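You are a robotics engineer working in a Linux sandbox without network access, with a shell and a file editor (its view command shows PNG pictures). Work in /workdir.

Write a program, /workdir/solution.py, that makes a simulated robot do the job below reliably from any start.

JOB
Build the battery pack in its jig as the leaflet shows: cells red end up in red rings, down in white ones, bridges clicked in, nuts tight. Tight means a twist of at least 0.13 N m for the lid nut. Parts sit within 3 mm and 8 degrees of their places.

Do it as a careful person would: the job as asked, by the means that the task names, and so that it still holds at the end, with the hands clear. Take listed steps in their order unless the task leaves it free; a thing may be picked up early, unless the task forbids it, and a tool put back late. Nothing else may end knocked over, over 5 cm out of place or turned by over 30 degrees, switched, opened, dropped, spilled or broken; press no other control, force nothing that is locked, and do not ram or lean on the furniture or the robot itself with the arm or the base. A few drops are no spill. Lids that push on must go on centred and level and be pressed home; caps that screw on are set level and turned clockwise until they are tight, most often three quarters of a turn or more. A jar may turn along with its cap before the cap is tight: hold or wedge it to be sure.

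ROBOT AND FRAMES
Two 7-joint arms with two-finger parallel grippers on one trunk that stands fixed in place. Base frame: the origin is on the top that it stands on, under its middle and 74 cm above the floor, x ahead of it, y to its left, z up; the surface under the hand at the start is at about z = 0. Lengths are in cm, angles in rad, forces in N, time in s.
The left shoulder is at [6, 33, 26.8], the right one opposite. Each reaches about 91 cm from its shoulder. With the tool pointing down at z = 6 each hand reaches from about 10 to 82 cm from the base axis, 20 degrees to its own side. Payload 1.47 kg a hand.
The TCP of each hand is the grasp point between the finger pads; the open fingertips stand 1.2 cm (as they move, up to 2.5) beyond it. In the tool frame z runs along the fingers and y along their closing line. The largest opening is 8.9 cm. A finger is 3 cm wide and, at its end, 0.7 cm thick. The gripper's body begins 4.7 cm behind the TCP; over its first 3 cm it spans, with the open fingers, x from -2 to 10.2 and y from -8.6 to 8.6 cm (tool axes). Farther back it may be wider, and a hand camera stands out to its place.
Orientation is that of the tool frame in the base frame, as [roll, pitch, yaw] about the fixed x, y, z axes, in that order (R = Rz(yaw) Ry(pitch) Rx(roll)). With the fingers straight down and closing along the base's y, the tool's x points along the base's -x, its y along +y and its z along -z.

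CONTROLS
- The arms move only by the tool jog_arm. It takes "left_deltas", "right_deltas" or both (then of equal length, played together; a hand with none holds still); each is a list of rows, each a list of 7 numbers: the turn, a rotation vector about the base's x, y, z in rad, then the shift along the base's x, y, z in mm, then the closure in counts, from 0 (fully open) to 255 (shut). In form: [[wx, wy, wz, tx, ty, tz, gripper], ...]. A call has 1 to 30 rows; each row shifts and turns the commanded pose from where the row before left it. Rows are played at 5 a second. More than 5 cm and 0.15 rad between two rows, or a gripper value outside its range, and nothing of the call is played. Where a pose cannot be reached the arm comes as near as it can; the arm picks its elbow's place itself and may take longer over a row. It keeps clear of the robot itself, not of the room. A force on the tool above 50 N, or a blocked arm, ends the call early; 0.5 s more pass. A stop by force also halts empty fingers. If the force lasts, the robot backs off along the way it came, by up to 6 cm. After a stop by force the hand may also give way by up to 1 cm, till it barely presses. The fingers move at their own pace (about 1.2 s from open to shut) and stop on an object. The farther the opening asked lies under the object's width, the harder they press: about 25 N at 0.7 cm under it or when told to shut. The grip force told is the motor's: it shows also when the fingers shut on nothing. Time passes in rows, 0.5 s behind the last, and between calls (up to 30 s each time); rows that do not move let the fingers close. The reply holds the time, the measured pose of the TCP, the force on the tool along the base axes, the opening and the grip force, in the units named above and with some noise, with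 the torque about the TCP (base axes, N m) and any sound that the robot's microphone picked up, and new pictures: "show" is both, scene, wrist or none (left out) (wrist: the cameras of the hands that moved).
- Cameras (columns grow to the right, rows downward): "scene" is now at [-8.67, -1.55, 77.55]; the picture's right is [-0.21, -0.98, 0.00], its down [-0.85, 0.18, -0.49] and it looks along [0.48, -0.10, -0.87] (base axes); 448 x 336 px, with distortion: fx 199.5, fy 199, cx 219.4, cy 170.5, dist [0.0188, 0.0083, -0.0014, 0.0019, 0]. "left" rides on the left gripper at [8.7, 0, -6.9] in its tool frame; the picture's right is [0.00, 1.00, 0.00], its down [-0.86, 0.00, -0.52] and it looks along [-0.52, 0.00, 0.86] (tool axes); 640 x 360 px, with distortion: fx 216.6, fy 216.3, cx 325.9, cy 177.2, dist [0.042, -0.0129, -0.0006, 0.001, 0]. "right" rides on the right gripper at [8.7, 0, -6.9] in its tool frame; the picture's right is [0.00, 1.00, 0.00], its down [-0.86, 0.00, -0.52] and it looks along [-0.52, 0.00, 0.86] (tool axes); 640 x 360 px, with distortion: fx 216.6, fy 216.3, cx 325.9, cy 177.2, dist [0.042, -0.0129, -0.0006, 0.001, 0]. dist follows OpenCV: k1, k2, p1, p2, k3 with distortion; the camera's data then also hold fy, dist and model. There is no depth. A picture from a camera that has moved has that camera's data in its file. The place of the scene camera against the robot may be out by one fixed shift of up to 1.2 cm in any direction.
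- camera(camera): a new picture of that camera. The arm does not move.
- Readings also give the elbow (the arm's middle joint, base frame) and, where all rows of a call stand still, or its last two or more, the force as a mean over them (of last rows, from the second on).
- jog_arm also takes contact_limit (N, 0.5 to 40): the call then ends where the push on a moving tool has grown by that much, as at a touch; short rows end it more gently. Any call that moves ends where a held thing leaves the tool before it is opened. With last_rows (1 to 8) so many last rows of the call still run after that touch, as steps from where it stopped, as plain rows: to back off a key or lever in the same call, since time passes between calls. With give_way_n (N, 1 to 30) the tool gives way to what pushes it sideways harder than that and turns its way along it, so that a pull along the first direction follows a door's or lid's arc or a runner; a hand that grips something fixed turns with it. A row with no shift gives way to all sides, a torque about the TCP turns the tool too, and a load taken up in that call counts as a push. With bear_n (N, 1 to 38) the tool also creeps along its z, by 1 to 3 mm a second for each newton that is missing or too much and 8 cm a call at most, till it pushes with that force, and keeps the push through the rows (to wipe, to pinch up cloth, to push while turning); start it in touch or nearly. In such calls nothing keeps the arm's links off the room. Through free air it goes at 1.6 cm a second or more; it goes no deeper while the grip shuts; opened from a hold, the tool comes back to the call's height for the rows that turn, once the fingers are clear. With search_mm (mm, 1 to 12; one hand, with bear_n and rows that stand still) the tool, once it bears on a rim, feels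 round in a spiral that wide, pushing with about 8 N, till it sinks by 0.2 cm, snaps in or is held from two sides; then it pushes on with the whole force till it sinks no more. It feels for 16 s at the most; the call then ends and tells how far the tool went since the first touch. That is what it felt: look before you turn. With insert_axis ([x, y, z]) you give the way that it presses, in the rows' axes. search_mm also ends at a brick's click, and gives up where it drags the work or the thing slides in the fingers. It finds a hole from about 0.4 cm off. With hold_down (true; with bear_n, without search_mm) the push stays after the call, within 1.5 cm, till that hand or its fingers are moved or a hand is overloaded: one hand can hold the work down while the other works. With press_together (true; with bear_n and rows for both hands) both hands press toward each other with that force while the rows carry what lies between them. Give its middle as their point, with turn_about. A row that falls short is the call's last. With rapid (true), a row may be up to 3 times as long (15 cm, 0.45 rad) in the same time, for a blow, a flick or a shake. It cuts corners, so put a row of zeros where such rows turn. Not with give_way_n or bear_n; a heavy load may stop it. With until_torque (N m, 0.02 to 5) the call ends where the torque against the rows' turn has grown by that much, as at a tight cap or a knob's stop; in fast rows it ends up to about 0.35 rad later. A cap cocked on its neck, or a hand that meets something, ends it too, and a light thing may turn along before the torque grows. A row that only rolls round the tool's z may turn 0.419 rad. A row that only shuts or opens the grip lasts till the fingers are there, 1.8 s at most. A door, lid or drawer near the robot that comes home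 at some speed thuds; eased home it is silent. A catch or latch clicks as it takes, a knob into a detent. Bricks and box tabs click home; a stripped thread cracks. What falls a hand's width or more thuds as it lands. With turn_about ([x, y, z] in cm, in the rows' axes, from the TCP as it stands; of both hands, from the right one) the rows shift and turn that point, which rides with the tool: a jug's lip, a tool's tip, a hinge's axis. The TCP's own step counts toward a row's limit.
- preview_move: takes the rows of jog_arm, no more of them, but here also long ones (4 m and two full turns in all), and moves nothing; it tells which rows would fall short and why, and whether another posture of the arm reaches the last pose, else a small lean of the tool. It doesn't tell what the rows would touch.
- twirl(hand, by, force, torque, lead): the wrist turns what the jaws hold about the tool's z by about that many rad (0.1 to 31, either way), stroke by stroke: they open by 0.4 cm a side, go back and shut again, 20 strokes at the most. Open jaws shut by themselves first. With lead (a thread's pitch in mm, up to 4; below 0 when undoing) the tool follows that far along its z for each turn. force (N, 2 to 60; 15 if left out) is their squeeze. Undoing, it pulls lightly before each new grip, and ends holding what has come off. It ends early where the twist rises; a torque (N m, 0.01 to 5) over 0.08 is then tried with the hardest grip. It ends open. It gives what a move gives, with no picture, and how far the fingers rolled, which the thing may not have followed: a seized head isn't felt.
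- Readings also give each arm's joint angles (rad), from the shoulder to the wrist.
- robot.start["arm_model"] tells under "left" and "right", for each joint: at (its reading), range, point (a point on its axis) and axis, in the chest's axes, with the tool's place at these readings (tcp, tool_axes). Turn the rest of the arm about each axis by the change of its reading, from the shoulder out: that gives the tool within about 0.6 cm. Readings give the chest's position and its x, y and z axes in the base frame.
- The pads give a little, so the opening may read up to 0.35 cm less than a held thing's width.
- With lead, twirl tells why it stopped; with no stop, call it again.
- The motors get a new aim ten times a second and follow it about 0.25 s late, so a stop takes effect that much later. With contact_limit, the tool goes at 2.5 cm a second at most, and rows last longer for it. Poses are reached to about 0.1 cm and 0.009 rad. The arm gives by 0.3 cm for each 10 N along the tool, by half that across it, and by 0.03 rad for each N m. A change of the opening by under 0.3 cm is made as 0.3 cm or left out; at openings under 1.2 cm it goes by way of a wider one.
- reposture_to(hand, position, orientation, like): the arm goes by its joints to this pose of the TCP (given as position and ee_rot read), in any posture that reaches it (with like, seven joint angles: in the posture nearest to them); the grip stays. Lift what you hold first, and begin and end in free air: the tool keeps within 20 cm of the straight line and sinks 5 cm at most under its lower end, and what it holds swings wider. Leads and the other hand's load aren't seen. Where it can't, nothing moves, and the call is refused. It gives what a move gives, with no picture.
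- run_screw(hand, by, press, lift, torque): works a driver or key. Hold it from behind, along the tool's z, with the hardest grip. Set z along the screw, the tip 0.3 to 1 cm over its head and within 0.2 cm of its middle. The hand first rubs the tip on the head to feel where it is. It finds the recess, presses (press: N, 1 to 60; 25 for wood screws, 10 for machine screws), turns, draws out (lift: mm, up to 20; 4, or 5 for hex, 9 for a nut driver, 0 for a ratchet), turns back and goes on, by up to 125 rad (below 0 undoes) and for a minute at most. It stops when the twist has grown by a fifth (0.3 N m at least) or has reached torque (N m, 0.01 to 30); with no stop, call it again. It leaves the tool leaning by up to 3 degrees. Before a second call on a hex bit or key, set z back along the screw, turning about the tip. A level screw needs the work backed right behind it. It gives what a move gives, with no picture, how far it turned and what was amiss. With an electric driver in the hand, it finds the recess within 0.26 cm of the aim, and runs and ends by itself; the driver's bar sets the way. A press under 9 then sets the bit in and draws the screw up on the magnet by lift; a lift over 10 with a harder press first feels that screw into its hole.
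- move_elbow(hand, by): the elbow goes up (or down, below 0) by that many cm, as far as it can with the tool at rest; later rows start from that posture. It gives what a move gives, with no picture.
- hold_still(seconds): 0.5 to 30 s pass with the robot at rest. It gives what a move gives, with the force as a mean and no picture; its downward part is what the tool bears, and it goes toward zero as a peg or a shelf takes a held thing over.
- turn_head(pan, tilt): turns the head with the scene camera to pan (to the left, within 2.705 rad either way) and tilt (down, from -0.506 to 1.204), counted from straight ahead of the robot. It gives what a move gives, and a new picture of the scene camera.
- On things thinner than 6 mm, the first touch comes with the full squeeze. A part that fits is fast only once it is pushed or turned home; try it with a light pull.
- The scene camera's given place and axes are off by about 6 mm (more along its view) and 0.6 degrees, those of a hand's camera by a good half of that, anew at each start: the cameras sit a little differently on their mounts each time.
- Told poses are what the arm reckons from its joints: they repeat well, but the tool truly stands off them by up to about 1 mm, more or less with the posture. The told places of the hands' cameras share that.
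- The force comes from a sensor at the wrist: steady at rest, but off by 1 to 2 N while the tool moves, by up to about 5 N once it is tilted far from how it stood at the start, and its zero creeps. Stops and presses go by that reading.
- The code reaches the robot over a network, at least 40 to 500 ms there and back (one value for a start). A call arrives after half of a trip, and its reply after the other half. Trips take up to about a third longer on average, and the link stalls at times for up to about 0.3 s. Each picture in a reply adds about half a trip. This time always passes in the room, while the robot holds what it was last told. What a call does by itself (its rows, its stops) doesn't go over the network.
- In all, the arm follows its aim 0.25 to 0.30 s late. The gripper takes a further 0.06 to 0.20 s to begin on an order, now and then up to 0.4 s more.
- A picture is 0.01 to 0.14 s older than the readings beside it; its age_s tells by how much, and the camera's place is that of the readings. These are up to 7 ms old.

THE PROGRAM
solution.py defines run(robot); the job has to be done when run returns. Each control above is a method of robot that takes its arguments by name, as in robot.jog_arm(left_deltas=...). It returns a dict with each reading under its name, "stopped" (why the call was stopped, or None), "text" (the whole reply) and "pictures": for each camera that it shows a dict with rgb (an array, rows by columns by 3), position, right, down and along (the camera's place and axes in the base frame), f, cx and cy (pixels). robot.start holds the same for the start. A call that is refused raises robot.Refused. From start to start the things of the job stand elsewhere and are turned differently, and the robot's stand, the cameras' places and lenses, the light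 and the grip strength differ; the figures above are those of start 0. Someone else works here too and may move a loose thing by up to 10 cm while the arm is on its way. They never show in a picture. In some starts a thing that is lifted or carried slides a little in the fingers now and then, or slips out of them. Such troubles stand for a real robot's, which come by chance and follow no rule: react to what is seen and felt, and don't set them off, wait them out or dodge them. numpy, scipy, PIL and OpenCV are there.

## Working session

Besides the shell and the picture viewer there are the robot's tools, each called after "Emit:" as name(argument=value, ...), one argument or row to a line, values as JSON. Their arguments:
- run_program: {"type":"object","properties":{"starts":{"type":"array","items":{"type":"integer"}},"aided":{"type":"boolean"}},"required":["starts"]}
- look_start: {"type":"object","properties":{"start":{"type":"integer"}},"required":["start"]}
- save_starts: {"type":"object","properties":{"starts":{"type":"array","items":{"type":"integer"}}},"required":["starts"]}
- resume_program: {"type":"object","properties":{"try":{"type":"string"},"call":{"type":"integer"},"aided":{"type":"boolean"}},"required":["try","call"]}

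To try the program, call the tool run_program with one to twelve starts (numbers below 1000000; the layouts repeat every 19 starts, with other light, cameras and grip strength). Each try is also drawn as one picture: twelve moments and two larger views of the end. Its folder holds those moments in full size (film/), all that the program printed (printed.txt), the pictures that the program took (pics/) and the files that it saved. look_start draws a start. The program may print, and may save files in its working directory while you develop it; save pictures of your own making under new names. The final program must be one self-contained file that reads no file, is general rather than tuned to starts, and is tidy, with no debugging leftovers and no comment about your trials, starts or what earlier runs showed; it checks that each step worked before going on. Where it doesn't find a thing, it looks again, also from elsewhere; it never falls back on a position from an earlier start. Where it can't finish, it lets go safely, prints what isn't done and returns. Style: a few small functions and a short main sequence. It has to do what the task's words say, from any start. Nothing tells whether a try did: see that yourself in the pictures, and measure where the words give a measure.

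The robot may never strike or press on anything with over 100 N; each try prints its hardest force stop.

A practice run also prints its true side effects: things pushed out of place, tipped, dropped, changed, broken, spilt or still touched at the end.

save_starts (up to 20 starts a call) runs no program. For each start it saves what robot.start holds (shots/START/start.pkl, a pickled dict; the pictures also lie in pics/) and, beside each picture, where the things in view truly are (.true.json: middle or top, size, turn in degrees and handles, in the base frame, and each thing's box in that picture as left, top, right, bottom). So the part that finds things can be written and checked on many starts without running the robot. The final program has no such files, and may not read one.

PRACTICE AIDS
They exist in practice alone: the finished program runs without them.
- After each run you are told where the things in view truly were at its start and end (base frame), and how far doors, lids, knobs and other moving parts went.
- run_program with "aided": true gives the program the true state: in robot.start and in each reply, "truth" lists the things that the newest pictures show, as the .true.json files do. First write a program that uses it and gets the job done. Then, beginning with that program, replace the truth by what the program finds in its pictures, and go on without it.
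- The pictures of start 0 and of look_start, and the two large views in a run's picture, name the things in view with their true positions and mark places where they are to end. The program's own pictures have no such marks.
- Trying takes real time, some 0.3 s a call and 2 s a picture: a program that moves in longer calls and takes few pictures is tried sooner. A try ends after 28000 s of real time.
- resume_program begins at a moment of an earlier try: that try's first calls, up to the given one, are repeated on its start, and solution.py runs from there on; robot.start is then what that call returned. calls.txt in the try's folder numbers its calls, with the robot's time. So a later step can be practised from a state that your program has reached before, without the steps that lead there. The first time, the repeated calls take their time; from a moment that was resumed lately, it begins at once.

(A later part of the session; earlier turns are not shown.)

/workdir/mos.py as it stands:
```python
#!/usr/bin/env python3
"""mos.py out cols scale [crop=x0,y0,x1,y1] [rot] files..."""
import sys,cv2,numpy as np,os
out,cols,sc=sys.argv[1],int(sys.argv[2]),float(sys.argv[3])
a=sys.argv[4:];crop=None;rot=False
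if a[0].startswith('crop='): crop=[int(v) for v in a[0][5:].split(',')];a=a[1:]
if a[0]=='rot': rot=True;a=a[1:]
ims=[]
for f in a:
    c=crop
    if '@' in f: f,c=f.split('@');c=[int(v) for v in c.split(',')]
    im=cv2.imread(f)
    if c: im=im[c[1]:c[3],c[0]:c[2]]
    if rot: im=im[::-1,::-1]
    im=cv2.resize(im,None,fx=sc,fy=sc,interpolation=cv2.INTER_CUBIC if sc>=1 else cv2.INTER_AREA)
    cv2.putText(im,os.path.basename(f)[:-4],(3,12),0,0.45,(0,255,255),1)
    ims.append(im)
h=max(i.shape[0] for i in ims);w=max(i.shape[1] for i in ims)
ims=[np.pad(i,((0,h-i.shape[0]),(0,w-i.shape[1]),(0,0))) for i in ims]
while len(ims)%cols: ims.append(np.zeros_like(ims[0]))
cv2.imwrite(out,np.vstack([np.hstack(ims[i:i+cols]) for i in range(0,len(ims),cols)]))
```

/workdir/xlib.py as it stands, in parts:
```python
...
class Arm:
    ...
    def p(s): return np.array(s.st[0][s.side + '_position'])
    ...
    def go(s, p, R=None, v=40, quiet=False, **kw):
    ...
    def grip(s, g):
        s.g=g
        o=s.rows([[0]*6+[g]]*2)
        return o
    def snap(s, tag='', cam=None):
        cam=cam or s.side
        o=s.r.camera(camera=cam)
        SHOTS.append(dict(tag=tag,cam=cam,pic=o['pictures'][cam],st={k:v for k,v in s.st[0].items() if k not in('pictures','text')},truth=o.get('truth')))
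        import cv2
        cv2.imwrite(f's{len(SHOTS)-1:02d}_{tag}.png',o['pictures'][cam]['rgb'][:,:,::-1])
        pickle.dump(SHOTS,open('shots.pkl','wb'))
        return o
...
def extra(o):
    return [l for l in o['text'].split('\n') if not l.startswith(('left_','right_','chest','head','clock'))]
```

View /workdir/v/a.png

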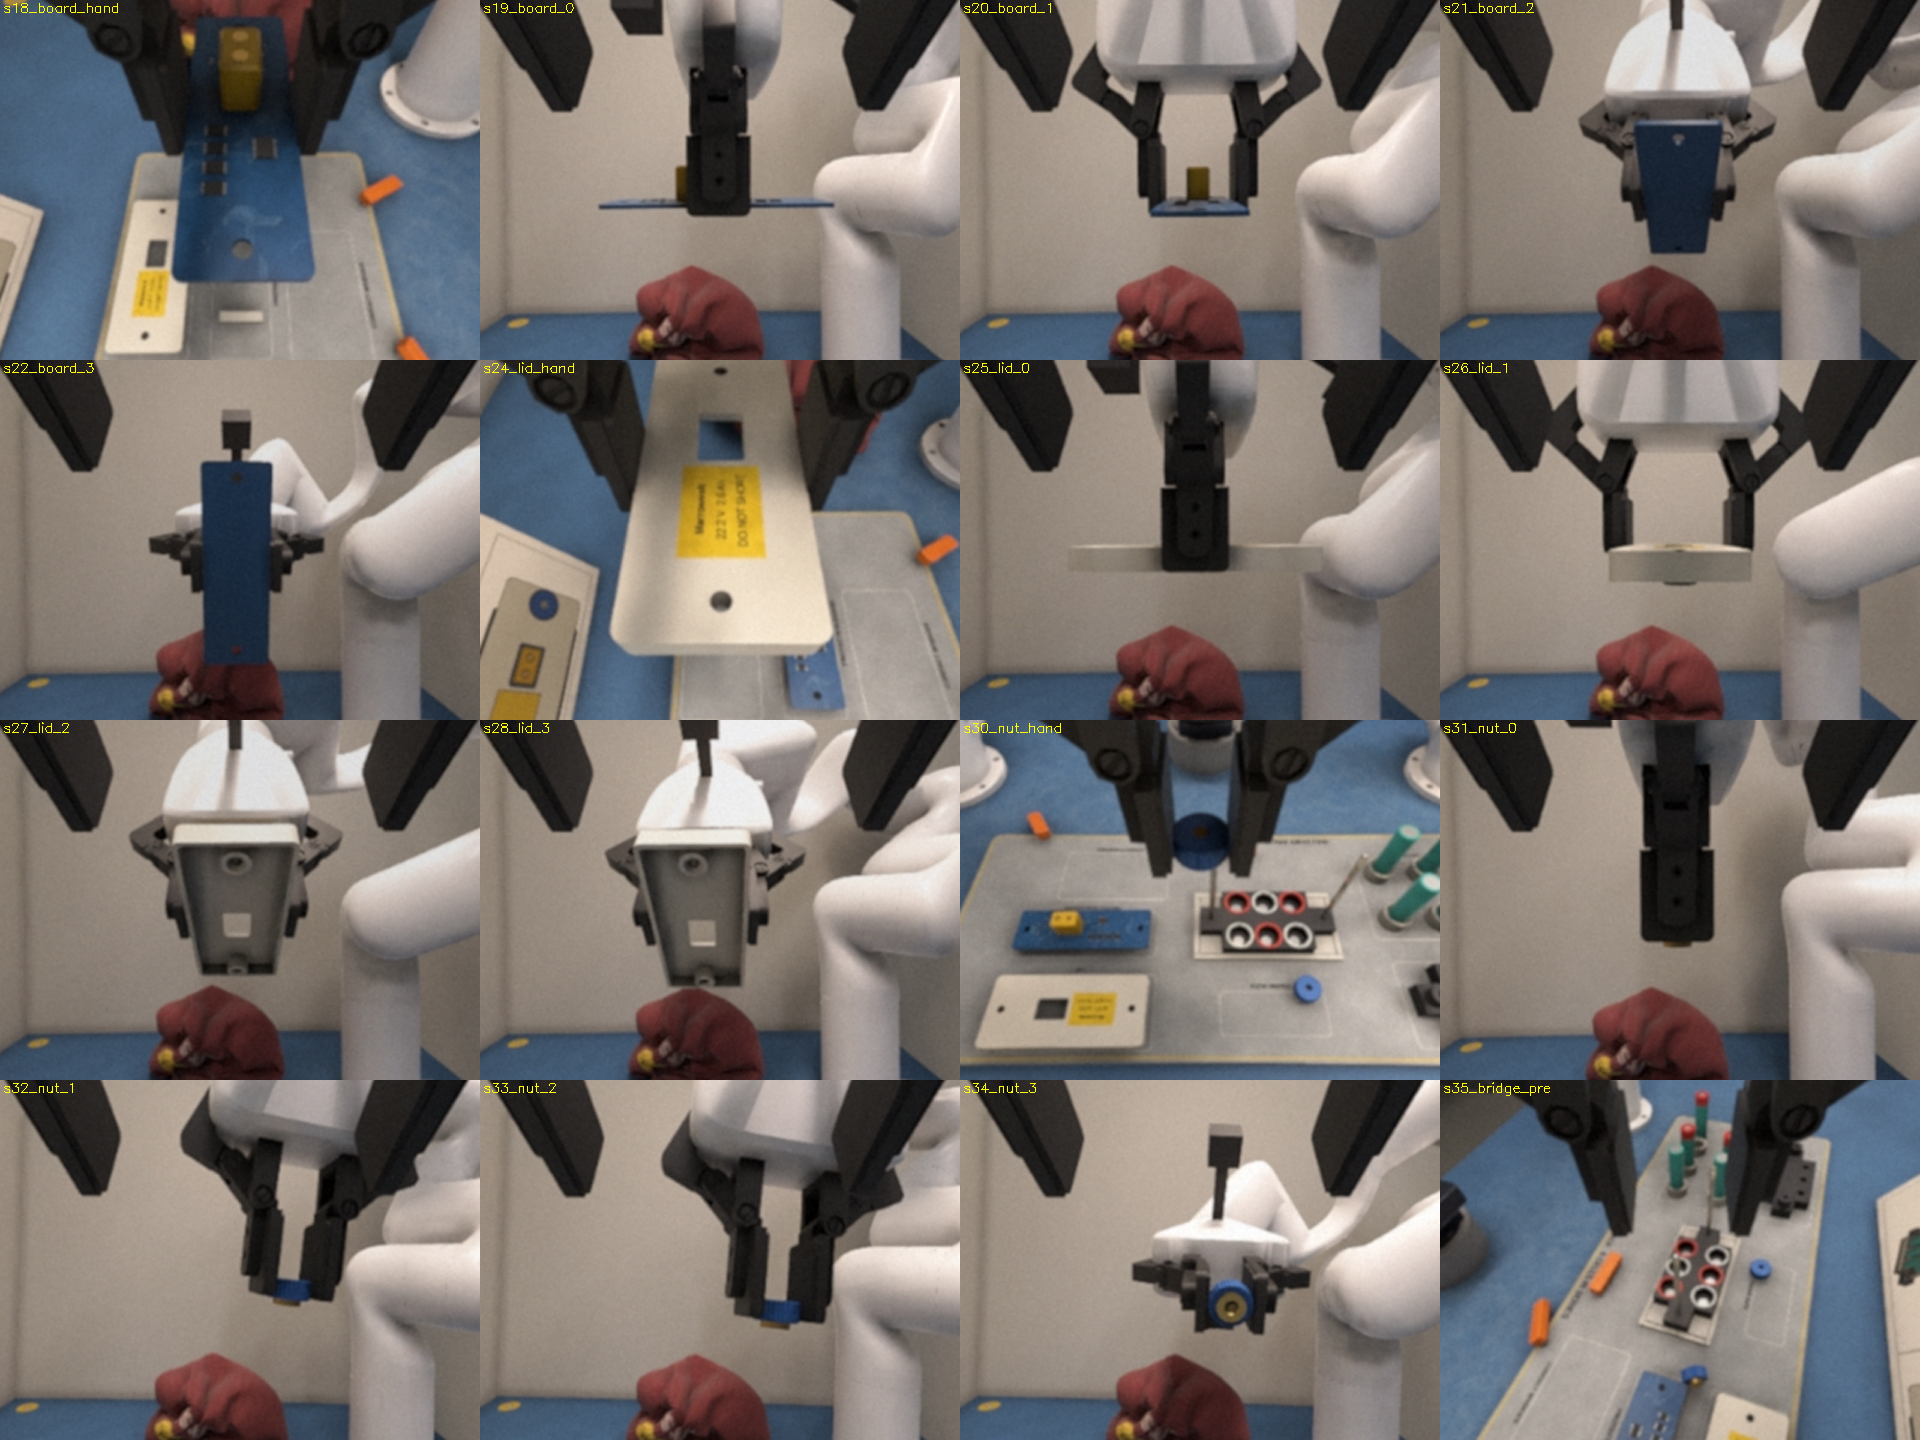

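```bash
cd /workdir
cat > kin.py <<'E'
import numpy as np, pickle
from scipy.spatial.transform import Rotation as Rot
np.set_printoptions(suppress=True, precision=2, linewidth=200)
DOWN = np.diag([-1.0, 1.0, -1.0])
def rot(v): return Rot.from_rotvec(v).as_matrix()
def Rz(a): return rot([0,0,a])
def Ry(a): return rot([0,a,0])
def Rx(a): return rot([a,0,0])
class Kin:
    def __init__(s, st, side):
        m=st['arm_model'][side]; s.m=m
        s.at=np.array(m['at']); s.lim=np.array(m['range']); s.pt=np.array(m['point'])+st['chest position']; s.ax=np.array(m['axis'])
        s.ax/=np.linalg.norm(s.ax,axis=1)[:,None]
        s.tcp=np.array(m['tcp'])+st['chest position']; s.R0=np.array(m['tool_axes']).T
    def fk(s,q):
        R=np.eye(3);t=np.zeros(3);P=[];A=[]
        Rs=Rot.from_rotvec(s.ax*(q-s.at)[:,None]).as_matrix()
        for i in range(7):
            P.append(R@s.pt[i]+t);A.append(R@s.ax[i])
            t=t+R@(s.pt[i]-Rs[i]@s.pt[i]);R=R@Rs[i]
        return R@s.tcp+t,R@s.R0,np.array(P),np.array(A)
    def ik(s,p,R,q,w3=0.3):
        q=np.array(q,float)
        for it in range(80):
            pp,RR,P,A=s.fk(q)
            e=np.r_[(p-pp)/30,Rot.from_matrix(R@RR.T).as_rotvec()]
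            J=np.vstack([np.cross(A,pp-P).T/30,A.T])
            Ji=J.T@np.linalg.inv(J@J.T+1e-4*np.eye(6))
            z=np.zeros(7);z[2]=-q[2]*w3
            dq=Ji@e+(np.eye(7)-Ji@J)@z
            dq*=min(1,0.3/max(1e-9,abs(dq).max()))
            q=np.clip(q+dq,s.lim[:,0]+.03,s.lim[:,1]-.03)
        return q,np.linalg.norm(e[:3])*30,np.linalg.norm(e[3:])
if __name__=='__main__':
    st=pickle.load(open('shots/0/start.pkl','rb'))
    for side in ('left','right'):
        K=Kin(st,side); p,R,P,A=K.fk(np.zeros(7)); print(side,p,R,P,A,sep='\n')
    for tgt in ([30,-5,10],[30,-5,3],[20,-33,3],[24,-37,3],[8.8,-13.7,3],[1.3,-20.4,3],[1.3,-20.4,20],[6.9,-20.1,3],[15,-20,3],[45,-35,3],[40,20,3]):
        az=np.arctan2(tgt[1]+33,tgt[0]-6)
        q,a,b=K.ik(np.array(tgt),Rz(az-2)@DOWN,[az,-.3,0,2.1,0,1.3,-1.1]); print(tgt,q,round(a,2),round(b,2),K.fk(q)[2][[3,4]].ravel())
E
python3 kin.py; grep -h elbow runs/004_start4/printed.txt | head -1; python3 -c "
import pickle
S=pickle.load(open('runs/004_start4/shots.pkl','rb'))
for i in (21,22,27,28,34): print(S[i]['st']['right_elbow'],S[i]['st']['right_joint angles'],S[i]['st']['left_elbow'])"
```

```text
left
[ -4.11  32.99 115.04]
[[-1. -0. -0.]
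 [ 0. -1.  0.]
 [-0.  0.  1.]]
[[  6.    33.    26.81]
 [  6.    33.    26.81]
 [  6.    33.    56.11]
 [ 11.25  33.    56.12]
 [  3.49  33.01  90.37]
 [  3.49  33.01  90.37]
 [ -4.11  33.   100.06]]
[[ 0.  0. -1.]
 [ 0.  1.  0.]
 [ 0.  0. -1.]
 [ 0.  1. -0.]
 [ 0. -0. -1.]
 [ 0.  1. -0.]
 [ 0. -0. -1.]]
right
[ -4.09 -33.   115.05]
[[-1. -0.  0.]
 [ 0. -1. -0.]
 [ 0. -0.  1.]]
[[  6.   -33.    26.81]
 [  6.   -33.    26.81]
 [  6.   -33.    56.12]
 [ 11.25 -33.    56.11]
 [  3.5  -33.    90.37]
 [  3.5  -33.    90.37]
 [ -4.09 -33.   100.07]]
[[ 0.  0.  1.]
 [-0.  1.  0.]
 [ 0. -0.  1.]
 [-0.  1. -0.]
 [ 0.  0.  1.]
 [ 0.  1.  0.]
 [ 0. -0.  1.]]
[30, -5, 10] [ 0.86 -0.12 -0.    2.58  0.    0.68 -1.14] 0.0 0.0 [  7.16 -31.65  56.53  25.06 -10.76  34.68]
[30, -5, 3] [ 0.86  0.09 -0.    2.62  0.    0.43 -1.14] 0.0 0.0 [ 11.12 -27.02  55.52  25.06 -10.76  27.68]
[20, -33, 3] [-0.   -1.99 -0.    3.13 -0.    1.74 -1.14] 16.33 0.27 [-22.87 -33.    19.54   4.9  -33.    41.05]
[24, -37, 3] [-0.22 -0.68 -0.    3.13  0.    0.56 -1.14] 7.56 0.13 [ -7.88 -29.92  52.97  19.2  -35.93  31.41]
[8.8, -13.7, 3] [ 1.43 -0.56 -0.    3.13  0.    0.49 -1.14] 5.04 0.08 [  4.39 -44.12  54.38   8.   -19.2   29.89]
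[1.3, -20.4, 3] [ 1.93 -1.99 -0.    3.13 -0.    1.77 -1.14] 15.9 0.24 [ 16.09 -60.05  19.54   6.38 -34.03  41.05]
[1.3, -20.4, 20] [ 1.93 -1.43 -0.    2.98 -0.    1.59 -1.14] 0.0 0.0 [ 15.88 -59.46  36.24   3.95 -27.51  44.68]
[6.9, -20.1, 3] [ 1.5  -1.99  0.    3.13  0.    1.8  -1.14] 15.51 0.2 [  3.99 -61.8   19.54   5.92 -34.1   41.05]
[15, -20, 3] [ 0.97 -1.63 -0.    3.13 -0.    1.3  -1.14] 17.16 0.34 [-10.82 -57.3   30.44   8.34 -29.62  40.49]
[45, -35, 3] [-0.05  0.15 -0.    2.54  0.    0.45 -1.14] 0.0 0.0 [ 15.43 -33.48  55.05  37.42 -34.61  27.68]
[40, 20, 3] [ 1.    0.78  0.    1.5   0.    0.86 -1.14] 0.0 0.0 [ 19.11 -12.56  44.03  35.9   13.61  27.68]
[-15.5, -38.19, 46.69] [0.274, -1.014, 0.152, 2.789, 0.841, 1.201, -1.447] [-13.58, 37.19, 48.79]
[-13.4, -28.3, 48.92] [-0.206, -0.909, 0.117, 3.079, 1.431, 1.632, -2.196] [-13.58, 37.19, 48.79]
[-17.2, -24.19, 43.29] [-0.269, -1.143, 0.447, 2.738, 1.096, 1.59, -1.681] [-13.58, 37.19, 48.79]
[-12.59, -46.39, 45.79] [0.588, -1.054, -0.164, 2.892, 0.686, 0.972, -1.363] [-13.68, 37.28, 48.69]
[-13.59, -28.19, 48.71] [-0.209, -0.918, 0.122, 3.082, 1.438, 1.634, -2.19] [-10.3, 35.51, 51.59]
```

```bash
cd /workdir; cat > t1.py <<'E'
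from kin import *
st=pickle.load(open('shots/0/start.pkl','rb')); K=Kin(st,'right')
rng=np.random.default_rng(0)
for tgt in ([24,-33,3.3],[1.3,-20.4,2.7],[15.7,-19.3,3]):
    az=np.arctan2(tgt[1]+33,tgt[0]-6); sols=[]
    for k in range(150):
        q0=rng.uniform(K.lim[:,0],K.lim[:,1]); q0[0]=az+rng.uniform(-1.5,1.5); q0[1]=rng.uniform(-1,1); q0[3]=2.7
        q,a,b=K.ik(np.array(tgt),Rz(az-2)@DOWN,q0,0)
        if a<.05 and b<.01 and abs(q[2])<2 and q[4]>0: sols.append(q)
    sols.sort(key=lambda q:q[4]); print(tgt,az)
    for q in sols[::max(1,len(sols)//8)]: print('  ',q,K.fk(q)[2][[3,4]].ravel())
E
python3 t1.py
```

```text
[24, -33, 3.3] 0.0
   [ 1.82 -1.62 -1.52  2.97  1.62 -1.63 -2.64] [ 18.27 -60.1   25.67  23.42 -25.43  27.98]
   [-1.35  1.22  1.69  2.96  1.75 -1.25 -2.69] [ 17.01 -58.57  37.36  23.81 -25.41  27.98]
   [-1.38  1.02  1.73  2.94  1.84 -1.06 -2.74] [ 15.8  -56.11  42.81  24.23 -25.41  27.98]
   [-1.43  0.73  1.78  2.91  2.01 -0.81 -2.89] [ 13.71 -50.89  49.32  25.31 -25.52  27.98]
   [-1.47  0.57  1.81  2.88  2.14 -0.67 -3.02] [ 12.54 -47.24  52.12  26.33 -25.77  27.98]
   [-1.47  0.57  1.81  2.88  2.14 -0.67 -3.02] [ 12.54 -47.24  52.12  26.33 -25.77  27.98]
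   [ 1.67 -0.57 -1.34  2.88  2.14 -0.67 -3.02] [ 12.54 -47.25  52.12  26.33 -25.77  27.98]
   [ 1.67 -0.57 -1.34  2.88  2.14 -0.67 -3.02] [ 12.54 -47.25  52.12  26.33 -25.77  27.98]
   [ 1.67 -0.57 -1.34  2.88  2.14 -0.67 -3.02] [ 12.54 -47.25  52.12  26.33 -25.77  27.98]
   [ 1.67 -0.57 -1.34  2.88  2.14 -0.67 -3.02] [ 12.54 -47.25  52.12  26.33 -25.77  27.98]
   [-1.59  0.26  1.81  2.8   2.56 -0.48  2.76] [ 10.98 -39.45  55.44  29.51 -27.79  27.98]
   [-1.72  0.12  1.83  2.76  2.87 -0.43  2.36] [ 10.73 -35.78  56.07  31.1  -30.32  27.98]
   [ 1.2  -0.05 -1.15  2.75  3.02 -0.42  2.15] [ 10.69 -34.16  56.19  31.49 -31.83  27.98]
[1.3, -20.4, 2.7] 1.92782635478513
   [ 0.53  1.24  1.74  3.13  1.74 -1.25 -2.56] [ 27.1  -14.66  37.05  -5.31 -24.13  27.38]
   [ 0.53  1.24  1.74  3.13  1.74 -1.24 -2.56] [ 27.07 -14.7   37.16  -5.32 -24.12  27.38]
   [ 0.51  1.15  1.77  3.12  1.78 -1.15 -2.58] [ 26.37 -15.61  39.81  -5.4  -23.98  27.38]
   [ 0.45  0.89  1.88  3.1   1.91 -0.91 -2.67] [ 23.51 -19.01  46.41  -5.7  -23.34  27.38]
   [ 3.02 -0.25 -0.85  2.94  2.65 -0.41  2.71] [ 10.42 -29.54  56.05  -5.36 -16.77  27.38]
   [ 3.02 -0.25 -0.85  2.94  2.65 -0.41  2.71] [ 10.42 -29.54  56.05  -5.36 -16.77  27.38]
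[15.7, -19.3, 3] 0.9547019415532357
   [-0.38  1.62  1.61  3.01  1.6  -1.63 -2.61] [ 35.12 -39.06  25.47   9.07 -15.6   27.68]
   [-0.38  1.62  1.61  3.01  1.6  -1.63 -2.61] [ 35.12 -39.06  25.47   9.07 -15.6   27.68]
   [ 2.76 -1.62 -1.53  3.01  1.6  -1.63 -2.61] [ 35.12 -39.06  25.47   9.07 -15.59  27.68]
   [-0.41  1.27  1.69  3.    1.73 -1.28 -2.64] [ 33.57 -39.19  36.17   9.22 -15.35  27.68]
   [-0.42  1.14  1.71  3.    1.78 -1.17 -2.67] [ 32.2  -39.02  39.61   9.32 -15.18  27.68]
   [-0.47  0.87  1.78  2.98  1.91 -0.91 -2.77] [ 27.62 -38.15  46.62   9.76 -14.57  27.68]
   [-0.47  0.84  1.79  2.97  1.92 -0.89 -2.78] [ 27.16 -38.05  47.13   9.82 -14.5   27.68]
   [ 2.58 -0.53 -1.28  2.92  2.17 -0.63 -3.02] [ 20.22 -36.05  52.79  11.15 -13.23  27.68]
   [ 2.58 -0.53 -1.28  2.92  2.17 -0.63 -3.02] [ 20.22 -36.05  52.79  11.15 -13.23  27.68]
   [-0.68  0.32  1.9   2.86  2.46 -0.48  2.91] [ 14.97 -33.83  55.19  13.5  -12.04  27.68]
   [ 2.29 -0.16 -1.18  2.81  2.77 -0.42  2.5 ] [ 11.44 -31.82  56.06  16.55 -11.76  27.68]
   [ 2.09 -0.1  -1.04  2.8   2.93 -0.4   2.29] [ 10.03 -30.9   56.23  18.14 -12.12  27.68]
```

```bash
cd /workdir; cat >> kin.py <<'E'

def seeds_ik(K,p,R,qnow,n=40):
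    rng=np.random.default_rng(0); sh=K.pt[0]; sg=K.ax[0,2]
    az=np.arctan2(p[1]-sh[1],p[0]-sh[0])*sg; best=None
    for k in range(n):
        q0=np.array([az+rng.uniform(-1,1),rng.uniform(-.6,.6),rng.uniform(-1,1),2.6,rng.uniform(-3,3),0,rng.uniform(-3,3)]); q0[5]=np.cos(q0[4])*.6
        q,a,b=K.ik(np.array(p,float),R,q0,0)
        if a>.05 or b>.01: continue
        m=np.minimum(q-K.lim[:,0],K.lim[:,1]-q); P=K.fk(q)[2]
        c=np.sum(np.exp(-m*np.array([5,5,5,10,5,5,5])))*5+0.1*abs(q[4])+0.1*abs(q[2])+max(0,-5-P[3,0])*.3+(56-P[3,2])*.03+0.03*np.abs(q-qnow).sum()
        if best is None or c<best[0]: best=(c,q)
    return best[1]
def track(K,q,p,R,n=6):
    p0,R0=K.fk(q)[:2]; w=Rot.from_matrix(R@R0.T).as_rotvec()
    for t in np.linspace(0,1,n+1)[1:]: q=K.ik(p0+(np.array(p)-p0)*t,rot(w*t)@R0,q,0)[0]
    return q
E
cat > solution.py <<'E'
import sys; sys.path.insert(0,'/workdir')
from xlib import *
import kin
def tip(w): return 2.54-5.5+np.sqrt(5.5**2-(w/2-.85)**2)
def cnt(w): return (1-w/8.89)*253.3
def run(robot):
    st = [robot.start]
    L, R = Arm(robot, 'left', st), Arm(robot, 'right', st)
    KK={s:kin.Kin(robot.start,s) for s in('left','right')}
    def post(A,p,Rm,up=22):
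        K=KK[A.side]; q=kin.seeds_ik(K,p,Rm,A.q,20); ph=[p[0],p[1],max(up,p[2])]; qh=kin.track(K,q,ph,Rm)
        if A.p[2]<up-1: A.go([A.p[0],A.p[1],up],quiet=True)
        t0=st[0]['clock']; 
        try:
            o=robot.reposture_to(hand=A.side,position=[float(v) for v in ph],orientation=[float(v) for v in Rot.from_matrix(Rm).as_euler('xyz')],like=[float(v) for v in qh]); st[0]=o
        except robot.Refused as e:
            print('REFUSED',e); return
        print('post',A.side,p,'want',qh,'got',A.q,A.p,extra(o),o['clock']-t0)
        A.go(p,Rm,quiet=True); print('   low want',q,'got',A.q,A.p)
    for pan in (-2.6,-1.57,1.57):
        st[0]=robot.turn_head(pan=pan,tilt=0.8); R.snap('head','scene')
    st[0]=robot.turn_head(pan=0,tilt=1.15)
    post(L,[25,45,30],Rz(1.0)@DOWN)
    post(R,[30,-8,30],Rz(-np.pi)@Ry(-.6)@DOWN); R.snap('mast')
    # upside-down bridge at 19.4,-30.2 yaw -157
    b=np.array([19.4,-30.2,0.7])
    for yaw in (-1.57,1.57):
        post(R,b+[0,0,5],Rz(yaw)@DOWN); R.snap('bridge180')
    post(R,b+[2,0,6],Rz(np.pi)@DOWN); R.snap('bridge180')
    # flat bridge at 24.9,-11 yaw -50 -> long axis 40 deg
    yaw=np.radians(40-180); R.g=cnt(3.4)
    post(R,[24.9,-11,6],Rz(yaw)@DOWN); R.snap('bridge_pre')
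    R.go([24.9,-11,1.4+tip(1.4)],v=10); R.grip(255); print('bridge w',R.w); R.snap('bridge_grip')
    R.go([24.9,-11,8]); R.snap('bridge_hand')
    # upper holder 40.6,13.4 yaw 109
    yaw=np.radians(109); L.g=0
    post(L,[40.6,13.4,8],Rz(yaw)@DOWN); L.snap('upper_pre')
    L.go([40.6,13.4,1.2+tip(6.1)],v=10); L.grip(255); print('upper w',L.w); L.snap('upper_grip')
    L.go([40.6,13.4,22])
    post(L,[35,25,30],Rz(np.pi/2)@DOWN); L.snap('upper_hand')
    post(R,[35,-12,30],Rx(0.9)@Rz(-np.pi/2)@Ry(0)@DOWN)
    post(L,[35,8,30],Rx(-1.3)@Rz(np.pi/2)@DOWN)
    R.snap('upper_under'); L.snap('bridge_under')
    L.go([35,3,31]); R.snap('upper_under'); L.snap('bridge_under')
    L.go([35,10,31]);
    L.go([35,10,31],Rx(-0.6)@Rz(np.pi/2)@DOWN); L.go([35,3,33]); R.snap('upper_under'); L.snap('bridge_under')
    R.go(R.p,Rx(0.9)@Rz(-np.pi/2-1.2)@DOWN); L.snap('bridge_side')
    R.go(R.p,Rx(0.0)@Rz(-np.pi/2-1.57)@DOWN); L.snap('bridge_side')
E
```

```text
(no output)
```

Emit:
run_program(
  starts=[17],
)

```text
start 17: the program ran to its end; ended at 99 s after 55 calls; force stops 0; side effects: pack upper is still touched; pack bridge0 is still touched; picture: runs/005_start17/film.png
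truly, at the start (base frame, cm): pack cell middle [14.4, 9.5, 3.3], turned 157.0 degrees; pack cell middle [27.3, 7.5, 4.1], turned -90.0 degrees; pack cell middle [27.3, 3.0, 4.1], turned -90.0 degrees; pack cell middle [32.8, 12.0, 4.1], turned -90.0 degrees; pack cell middle [32.8, 7.5, 4.1], turned -90.0 degrees; pack cell middle [32.8, 3.0, 4.1], turned -90.0 degrees; upper cell holder middle [40.6, 13.4, 2.1], turned 109.0 degrees; protection board middle [34.3, -26.5, 2.9], turned -90.0 degrees; pack lid middle [43.4, -32.5, 1.5], turned -80.0 degrees; contact bridge middle [24.9, -11.0, 1.5], turned -50.0 degrees; contact bridge middle [27.9, -32.3, 1.5], turned -45.0 degrees; contact bridge middle [19.4, -30.2, 0.7], turned -157.0 degrees; lid nut middle [39.6, -3.8, 1.5], turned 153.0 degrees; lid nut middle [41.4, -18.0, 1.5], turned 30.0 degrees; battery pack leaflet middle [60.5, -8.1, 13.3], turned -90.0 degrees; lower cell holder middle [33.5, -9.5, 6.1], turned -90.0 degrees
truly, at the end (base frame, cm): pack cell middle [14.4, 9.5, 3.3], turned 157.0 degrees; pack cell middle [27.3, 7.5, 4.1], turned -90.0 degrees; pack cell middle [27.3, 3.0, 4.1], turned -90.0 degrees; pack cell middle [32.8, 12.0, 4.1], turned -90.0 degrees; pack cell middle [32.8, 7.5, 4.1], turned -90.0 degrees; pack cell middle [32.8, 3.0, 4.1], turned -90.0 degrees; upper cell holder middle [35.0, 2.4, 31.9], turned 90.0 degrees; protection board middle [34.3, -26.5, 2.9], turned -90.0 degrees; pack lid middle [43.4, -32.5, 1.5], turned -80.0 degrees; contact bridge middle [35.0, -12.0, 27.6], turned -90.0 degrees; contact bridge middle [27.9, -32.3, 1.5], turned -45.0 degrees; contact bridge middle [19.4, -30.2, 0.7], turned -157.0 degrees; lid nut middle [39.6, -3.8,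 1.5], turned 153.0 degrees; lid nut middle [41.4, -18.0, 1.5], turned 30.0 degrees; lower cell holder middle [33.5, -9.5, 6.1], turned -90.0 degrees; battery assembly jig middle [33.5, -9.5, 1.1], turned -90.0 degrees
othing moved
post right [24.9, -11, 6] want [ 0.9  -0.63 -0.04  2.62 -0.02  1.15  0.18] got [ 0.87 -0.63 -0.01  2.62 -0.01  1.15  0.16] [ 24.94 -10.95  22.  ] [] 11.299999999999997
   low want [ 0.9  -0.26 -0.05  2.88 -0.02  0.52  0.18] got [ 0.85 -0.26  0.01  2.88  0.    0.52  0.17] [ 24.88 -11.1    5.99]
right go [ 24.9  -11.     3.94] -> [ 24.9  -10.98   3.93] rerr [0. 0. 0.] F [-0.1  0.   0. ] w 3.4 None 44.9
bridge w 1.4
right go [ 24.9 -11.    8. ] -> [ 24.84 -10.94   8.06] rerr [0. 0. 0.] F [ 0.3  0.  -0.2] w 1.4 None 48.6
post left [40.6, 13.4, 8] want [ 0.49 -0.23  0.03  2.31  0.01  1.06 -0.73] got [ 0.46 -0.23  0.05  2.31  0.02  1.07 -0.74] [40.6  13.39 21.94] [] 6.600000000000001
   low want [ 0.49  0.02  0.03  2.5  -0.    0.62 -0.72] got [ 0.46  0.02  0.06  2.49 -0.    0.63 -0.72] [40.59 13.39  8.04]
left go [40.6  13.4   3.28] -> [40.62 13.4   3.3 ] rerr [0. 0. 0.] F [0.4 0.2 0. ] w 8.88 None 59.4
upper w 6.07
left go [40.6 13.4 22. ] -> [40.57 13.45 21.92] rerr [-0.  0. -0.] F [-0.3  0.1 -0.9] w 6.07 None 64.0
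post left [35, 25, 30] want [ 0.51 -0.63 -0.18  2.38 -0.11  1.38 -1.19] got [ 0.5  -0.63 -0.18  2.38 -0.1   1.38 -1.19] [35.   25.02 30.01] [] 3.299999999999997
   low want [ 0.51 -0.63 -0.18  2.38 -0.11  1.38 -1.19] got [ 0.5  -0.62 -0.17  2.38 -0.11  1.38 -1.19] [35.01 25.01 29.97]
post right [35, -12, 30] want [ 0.83 -0.76 -0.55  2.65  0.6   0.9  -1.54] got [ 0.83 -0.76 -0.55  2.66  0.61  0.9  -1.55] [ 35.02 -12.01  29.95] [] 3.0
   low want [ 0.83 -0.76 -0.55  2.65  0.6   0.9  -1.54] got [ 0.83 -0.75 -0.55  2.65  0.6   0.91 -1.55] [ 35.   -12.01  30.06]
post left [35, 8, 30] want [ 0.34 -0.5  -0.2   2.71  1.36  1.23 -2.16] got [ 0.34 -0.5  -0.2   2.71  1.36  1.22 -2.16] [35.02  7.96 30.01] [] 4.400000000000006
   low want [ 0.34 -0.5  -0.2   2.71  1.36  1.23 -2.16] got [ 0.34 -0.5  -0.21  2.71  1.36  1.23 -2.16] [35.    8.11 29.98]
left go [35  3 31] -> [34.97  2.89 30.99] rerr [-0. -0.  0.] F [ 0.1 -0.8 -0.6] w 6.07 None 84.3
left go [35 10 31] -> [35.   10.04 31.05] rerr [ 0.  0. -0.] F [ 0.  -0.7 -1. ] w 6.07 None 86.7
left go [35 10 31] -> [35.08  9.99 30.96] rerr [-0. -0. -0.] F [ 0.3 -0.5 -0.7] w 6.07 None 88.7
left go [35  3 33] -> [34.97  3.06 32.99] rerr [-0. -0.  0.] F [ 0.  -0.2 -0.5] w 6.07 None 90.8
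right go [ 34.99 -12.    30.05] -> [ 34.97 -12.    30.09] rerr [-0. -0. -0.] F [ 0.2 -0.1 -1. ] w 1.4 None 94.9
right go [ 34.97 -12.    30.09] -> [ 35.05 -11.98  30.07] rerr [-0.  0.  0.] F [-0.1 -0.2 -0.3] w 1.4 None 98.0
```

```bash
cd /workdir; P=runs/005_start17; head -14 $P/printed.txt | cut -c1-400; ls $P | grep ^s | tr '\n' ' '; python3 mos.py v/a.png 4 1 $P/s00* $P/s01* $P/s02* $P/s03*@96,0,544,336;  python3 mos.py v/b.png 4 1.5 crop=165,60,485,300 rot $P/s0[4-9]*.png $P/s1*.png $P/s2*.png
```

```text
post left [25, 45, 30] want [-1.82 -1.31  0.6   2.47  0.61  1.87  2.7 ] got [-1.78 -1.28  0.6   2.47  0.59  1.84  2.73] [24.98 44.99 30.03] [] 8.4
   low want [-1.82 -1.31  0.6   2.47  0.61  1.87  2.7 ] got [-1.78 -1.28  0.6   2.47  0.59  1.84  2.73] [24.97 44.99 30.04]
post right [30, -8, 30] want [ 0.67 -0.05 -0.1   1.91  0.32  1.79  0.56] got [ 0.76 -0.05 -0.18  1.91  0.31  1.79  0.57] [29.99 -8.03 29.99] [] 6.100000000000001
   low want [ 0.67 -0.05 -0.1   1.91  0.32  1.79  0.56] got [ 0.76 -0.05 -0.18  1.91  0.31  1.79  0.57] [29.99 -8.02 29.99]
REFUSED it found no way there; nothing moved
REFUSED it found no way there; nothing moved
REFUSED it found no way there; nothing moved
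post right [24.9, -11, 6] want [ 0.9  -0.63 -0.04  2.62 -0.02  1.15  0.18] got [ 0.87 -0.63 -0.01  2.62 -0.01  1.15  0.16] [ 24.94 -10.95  22.  ] [] 11.299999999999997
   low want [ 0.9  -0.26 -0.05  2.88 -0.02  0.52  0.18] got [ 0.85 -0.26  0.01  2.88  0.    0.52  0.17] [ 24.88 -11.1    5.99]
right go [ 24.9  -11.     3.94] -> [ 24.9  -10.98   3.93] rerr [0. 0. 0.] F [-0.1  0.   0. ] w 3.4 None 44.9
bridge w 1.4
right go [ 24.9 -11.    8. ] -> [ 24.84 -10.94   8.06] rerr [0. 0. 0.] F [ 0.3  0.  -0.2] w 1.4 None 48.6
post left [40.6, 13.4, 8] want [ 0.49 -0.23  0.03  2.31  0.01  1.06 -0.73] got [ 0.46 -0.23  0.05  2.31  0.02  1.07 -0.74] [40.6  13.39 21.94] [] 6.600000000000001
   low want [ 0.49  0.02  0.03  2.5  -0.    0.62 -0.72] got [ 0.46  0.02  0.06  2.49 -0.    0.63 -0.72] [40.59 13.39  8.04]
s00_head.png s01_head.png s02_head.png s03_mast.png s04_bridge180.png s05_bridge180.png s06_bridge180.png s07_bridge_pre.png s08_bridge_grip.png s09_bridge_hand.png s10_upper_pre.png s11_upper_grip.png s12_upper_hand.png s13_upper_under.png s14_bridge_under.png s15_upper_under.png s16_bridge_under.png s17_upper_under.png s18_bridge_under.png s19_bridge_side.png s20_bridge_side.png shots.pkl solution.py [ WARN:0@0.035] global loadsave.cpp:275 findDecoder imread_('runs/005_start17/s03*'): can't open/read file: check file path/integrity
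Traceback (most recent call last):
  File "/workdir/mos.py", line 13, in <module>
    if c: im=im[c[1]:c[3],c[0]:c[2]]
             ~~^^^^^^^^^^^^^^^^^^^^^
TypeError: 'NoneType' object is not subscriptable
```

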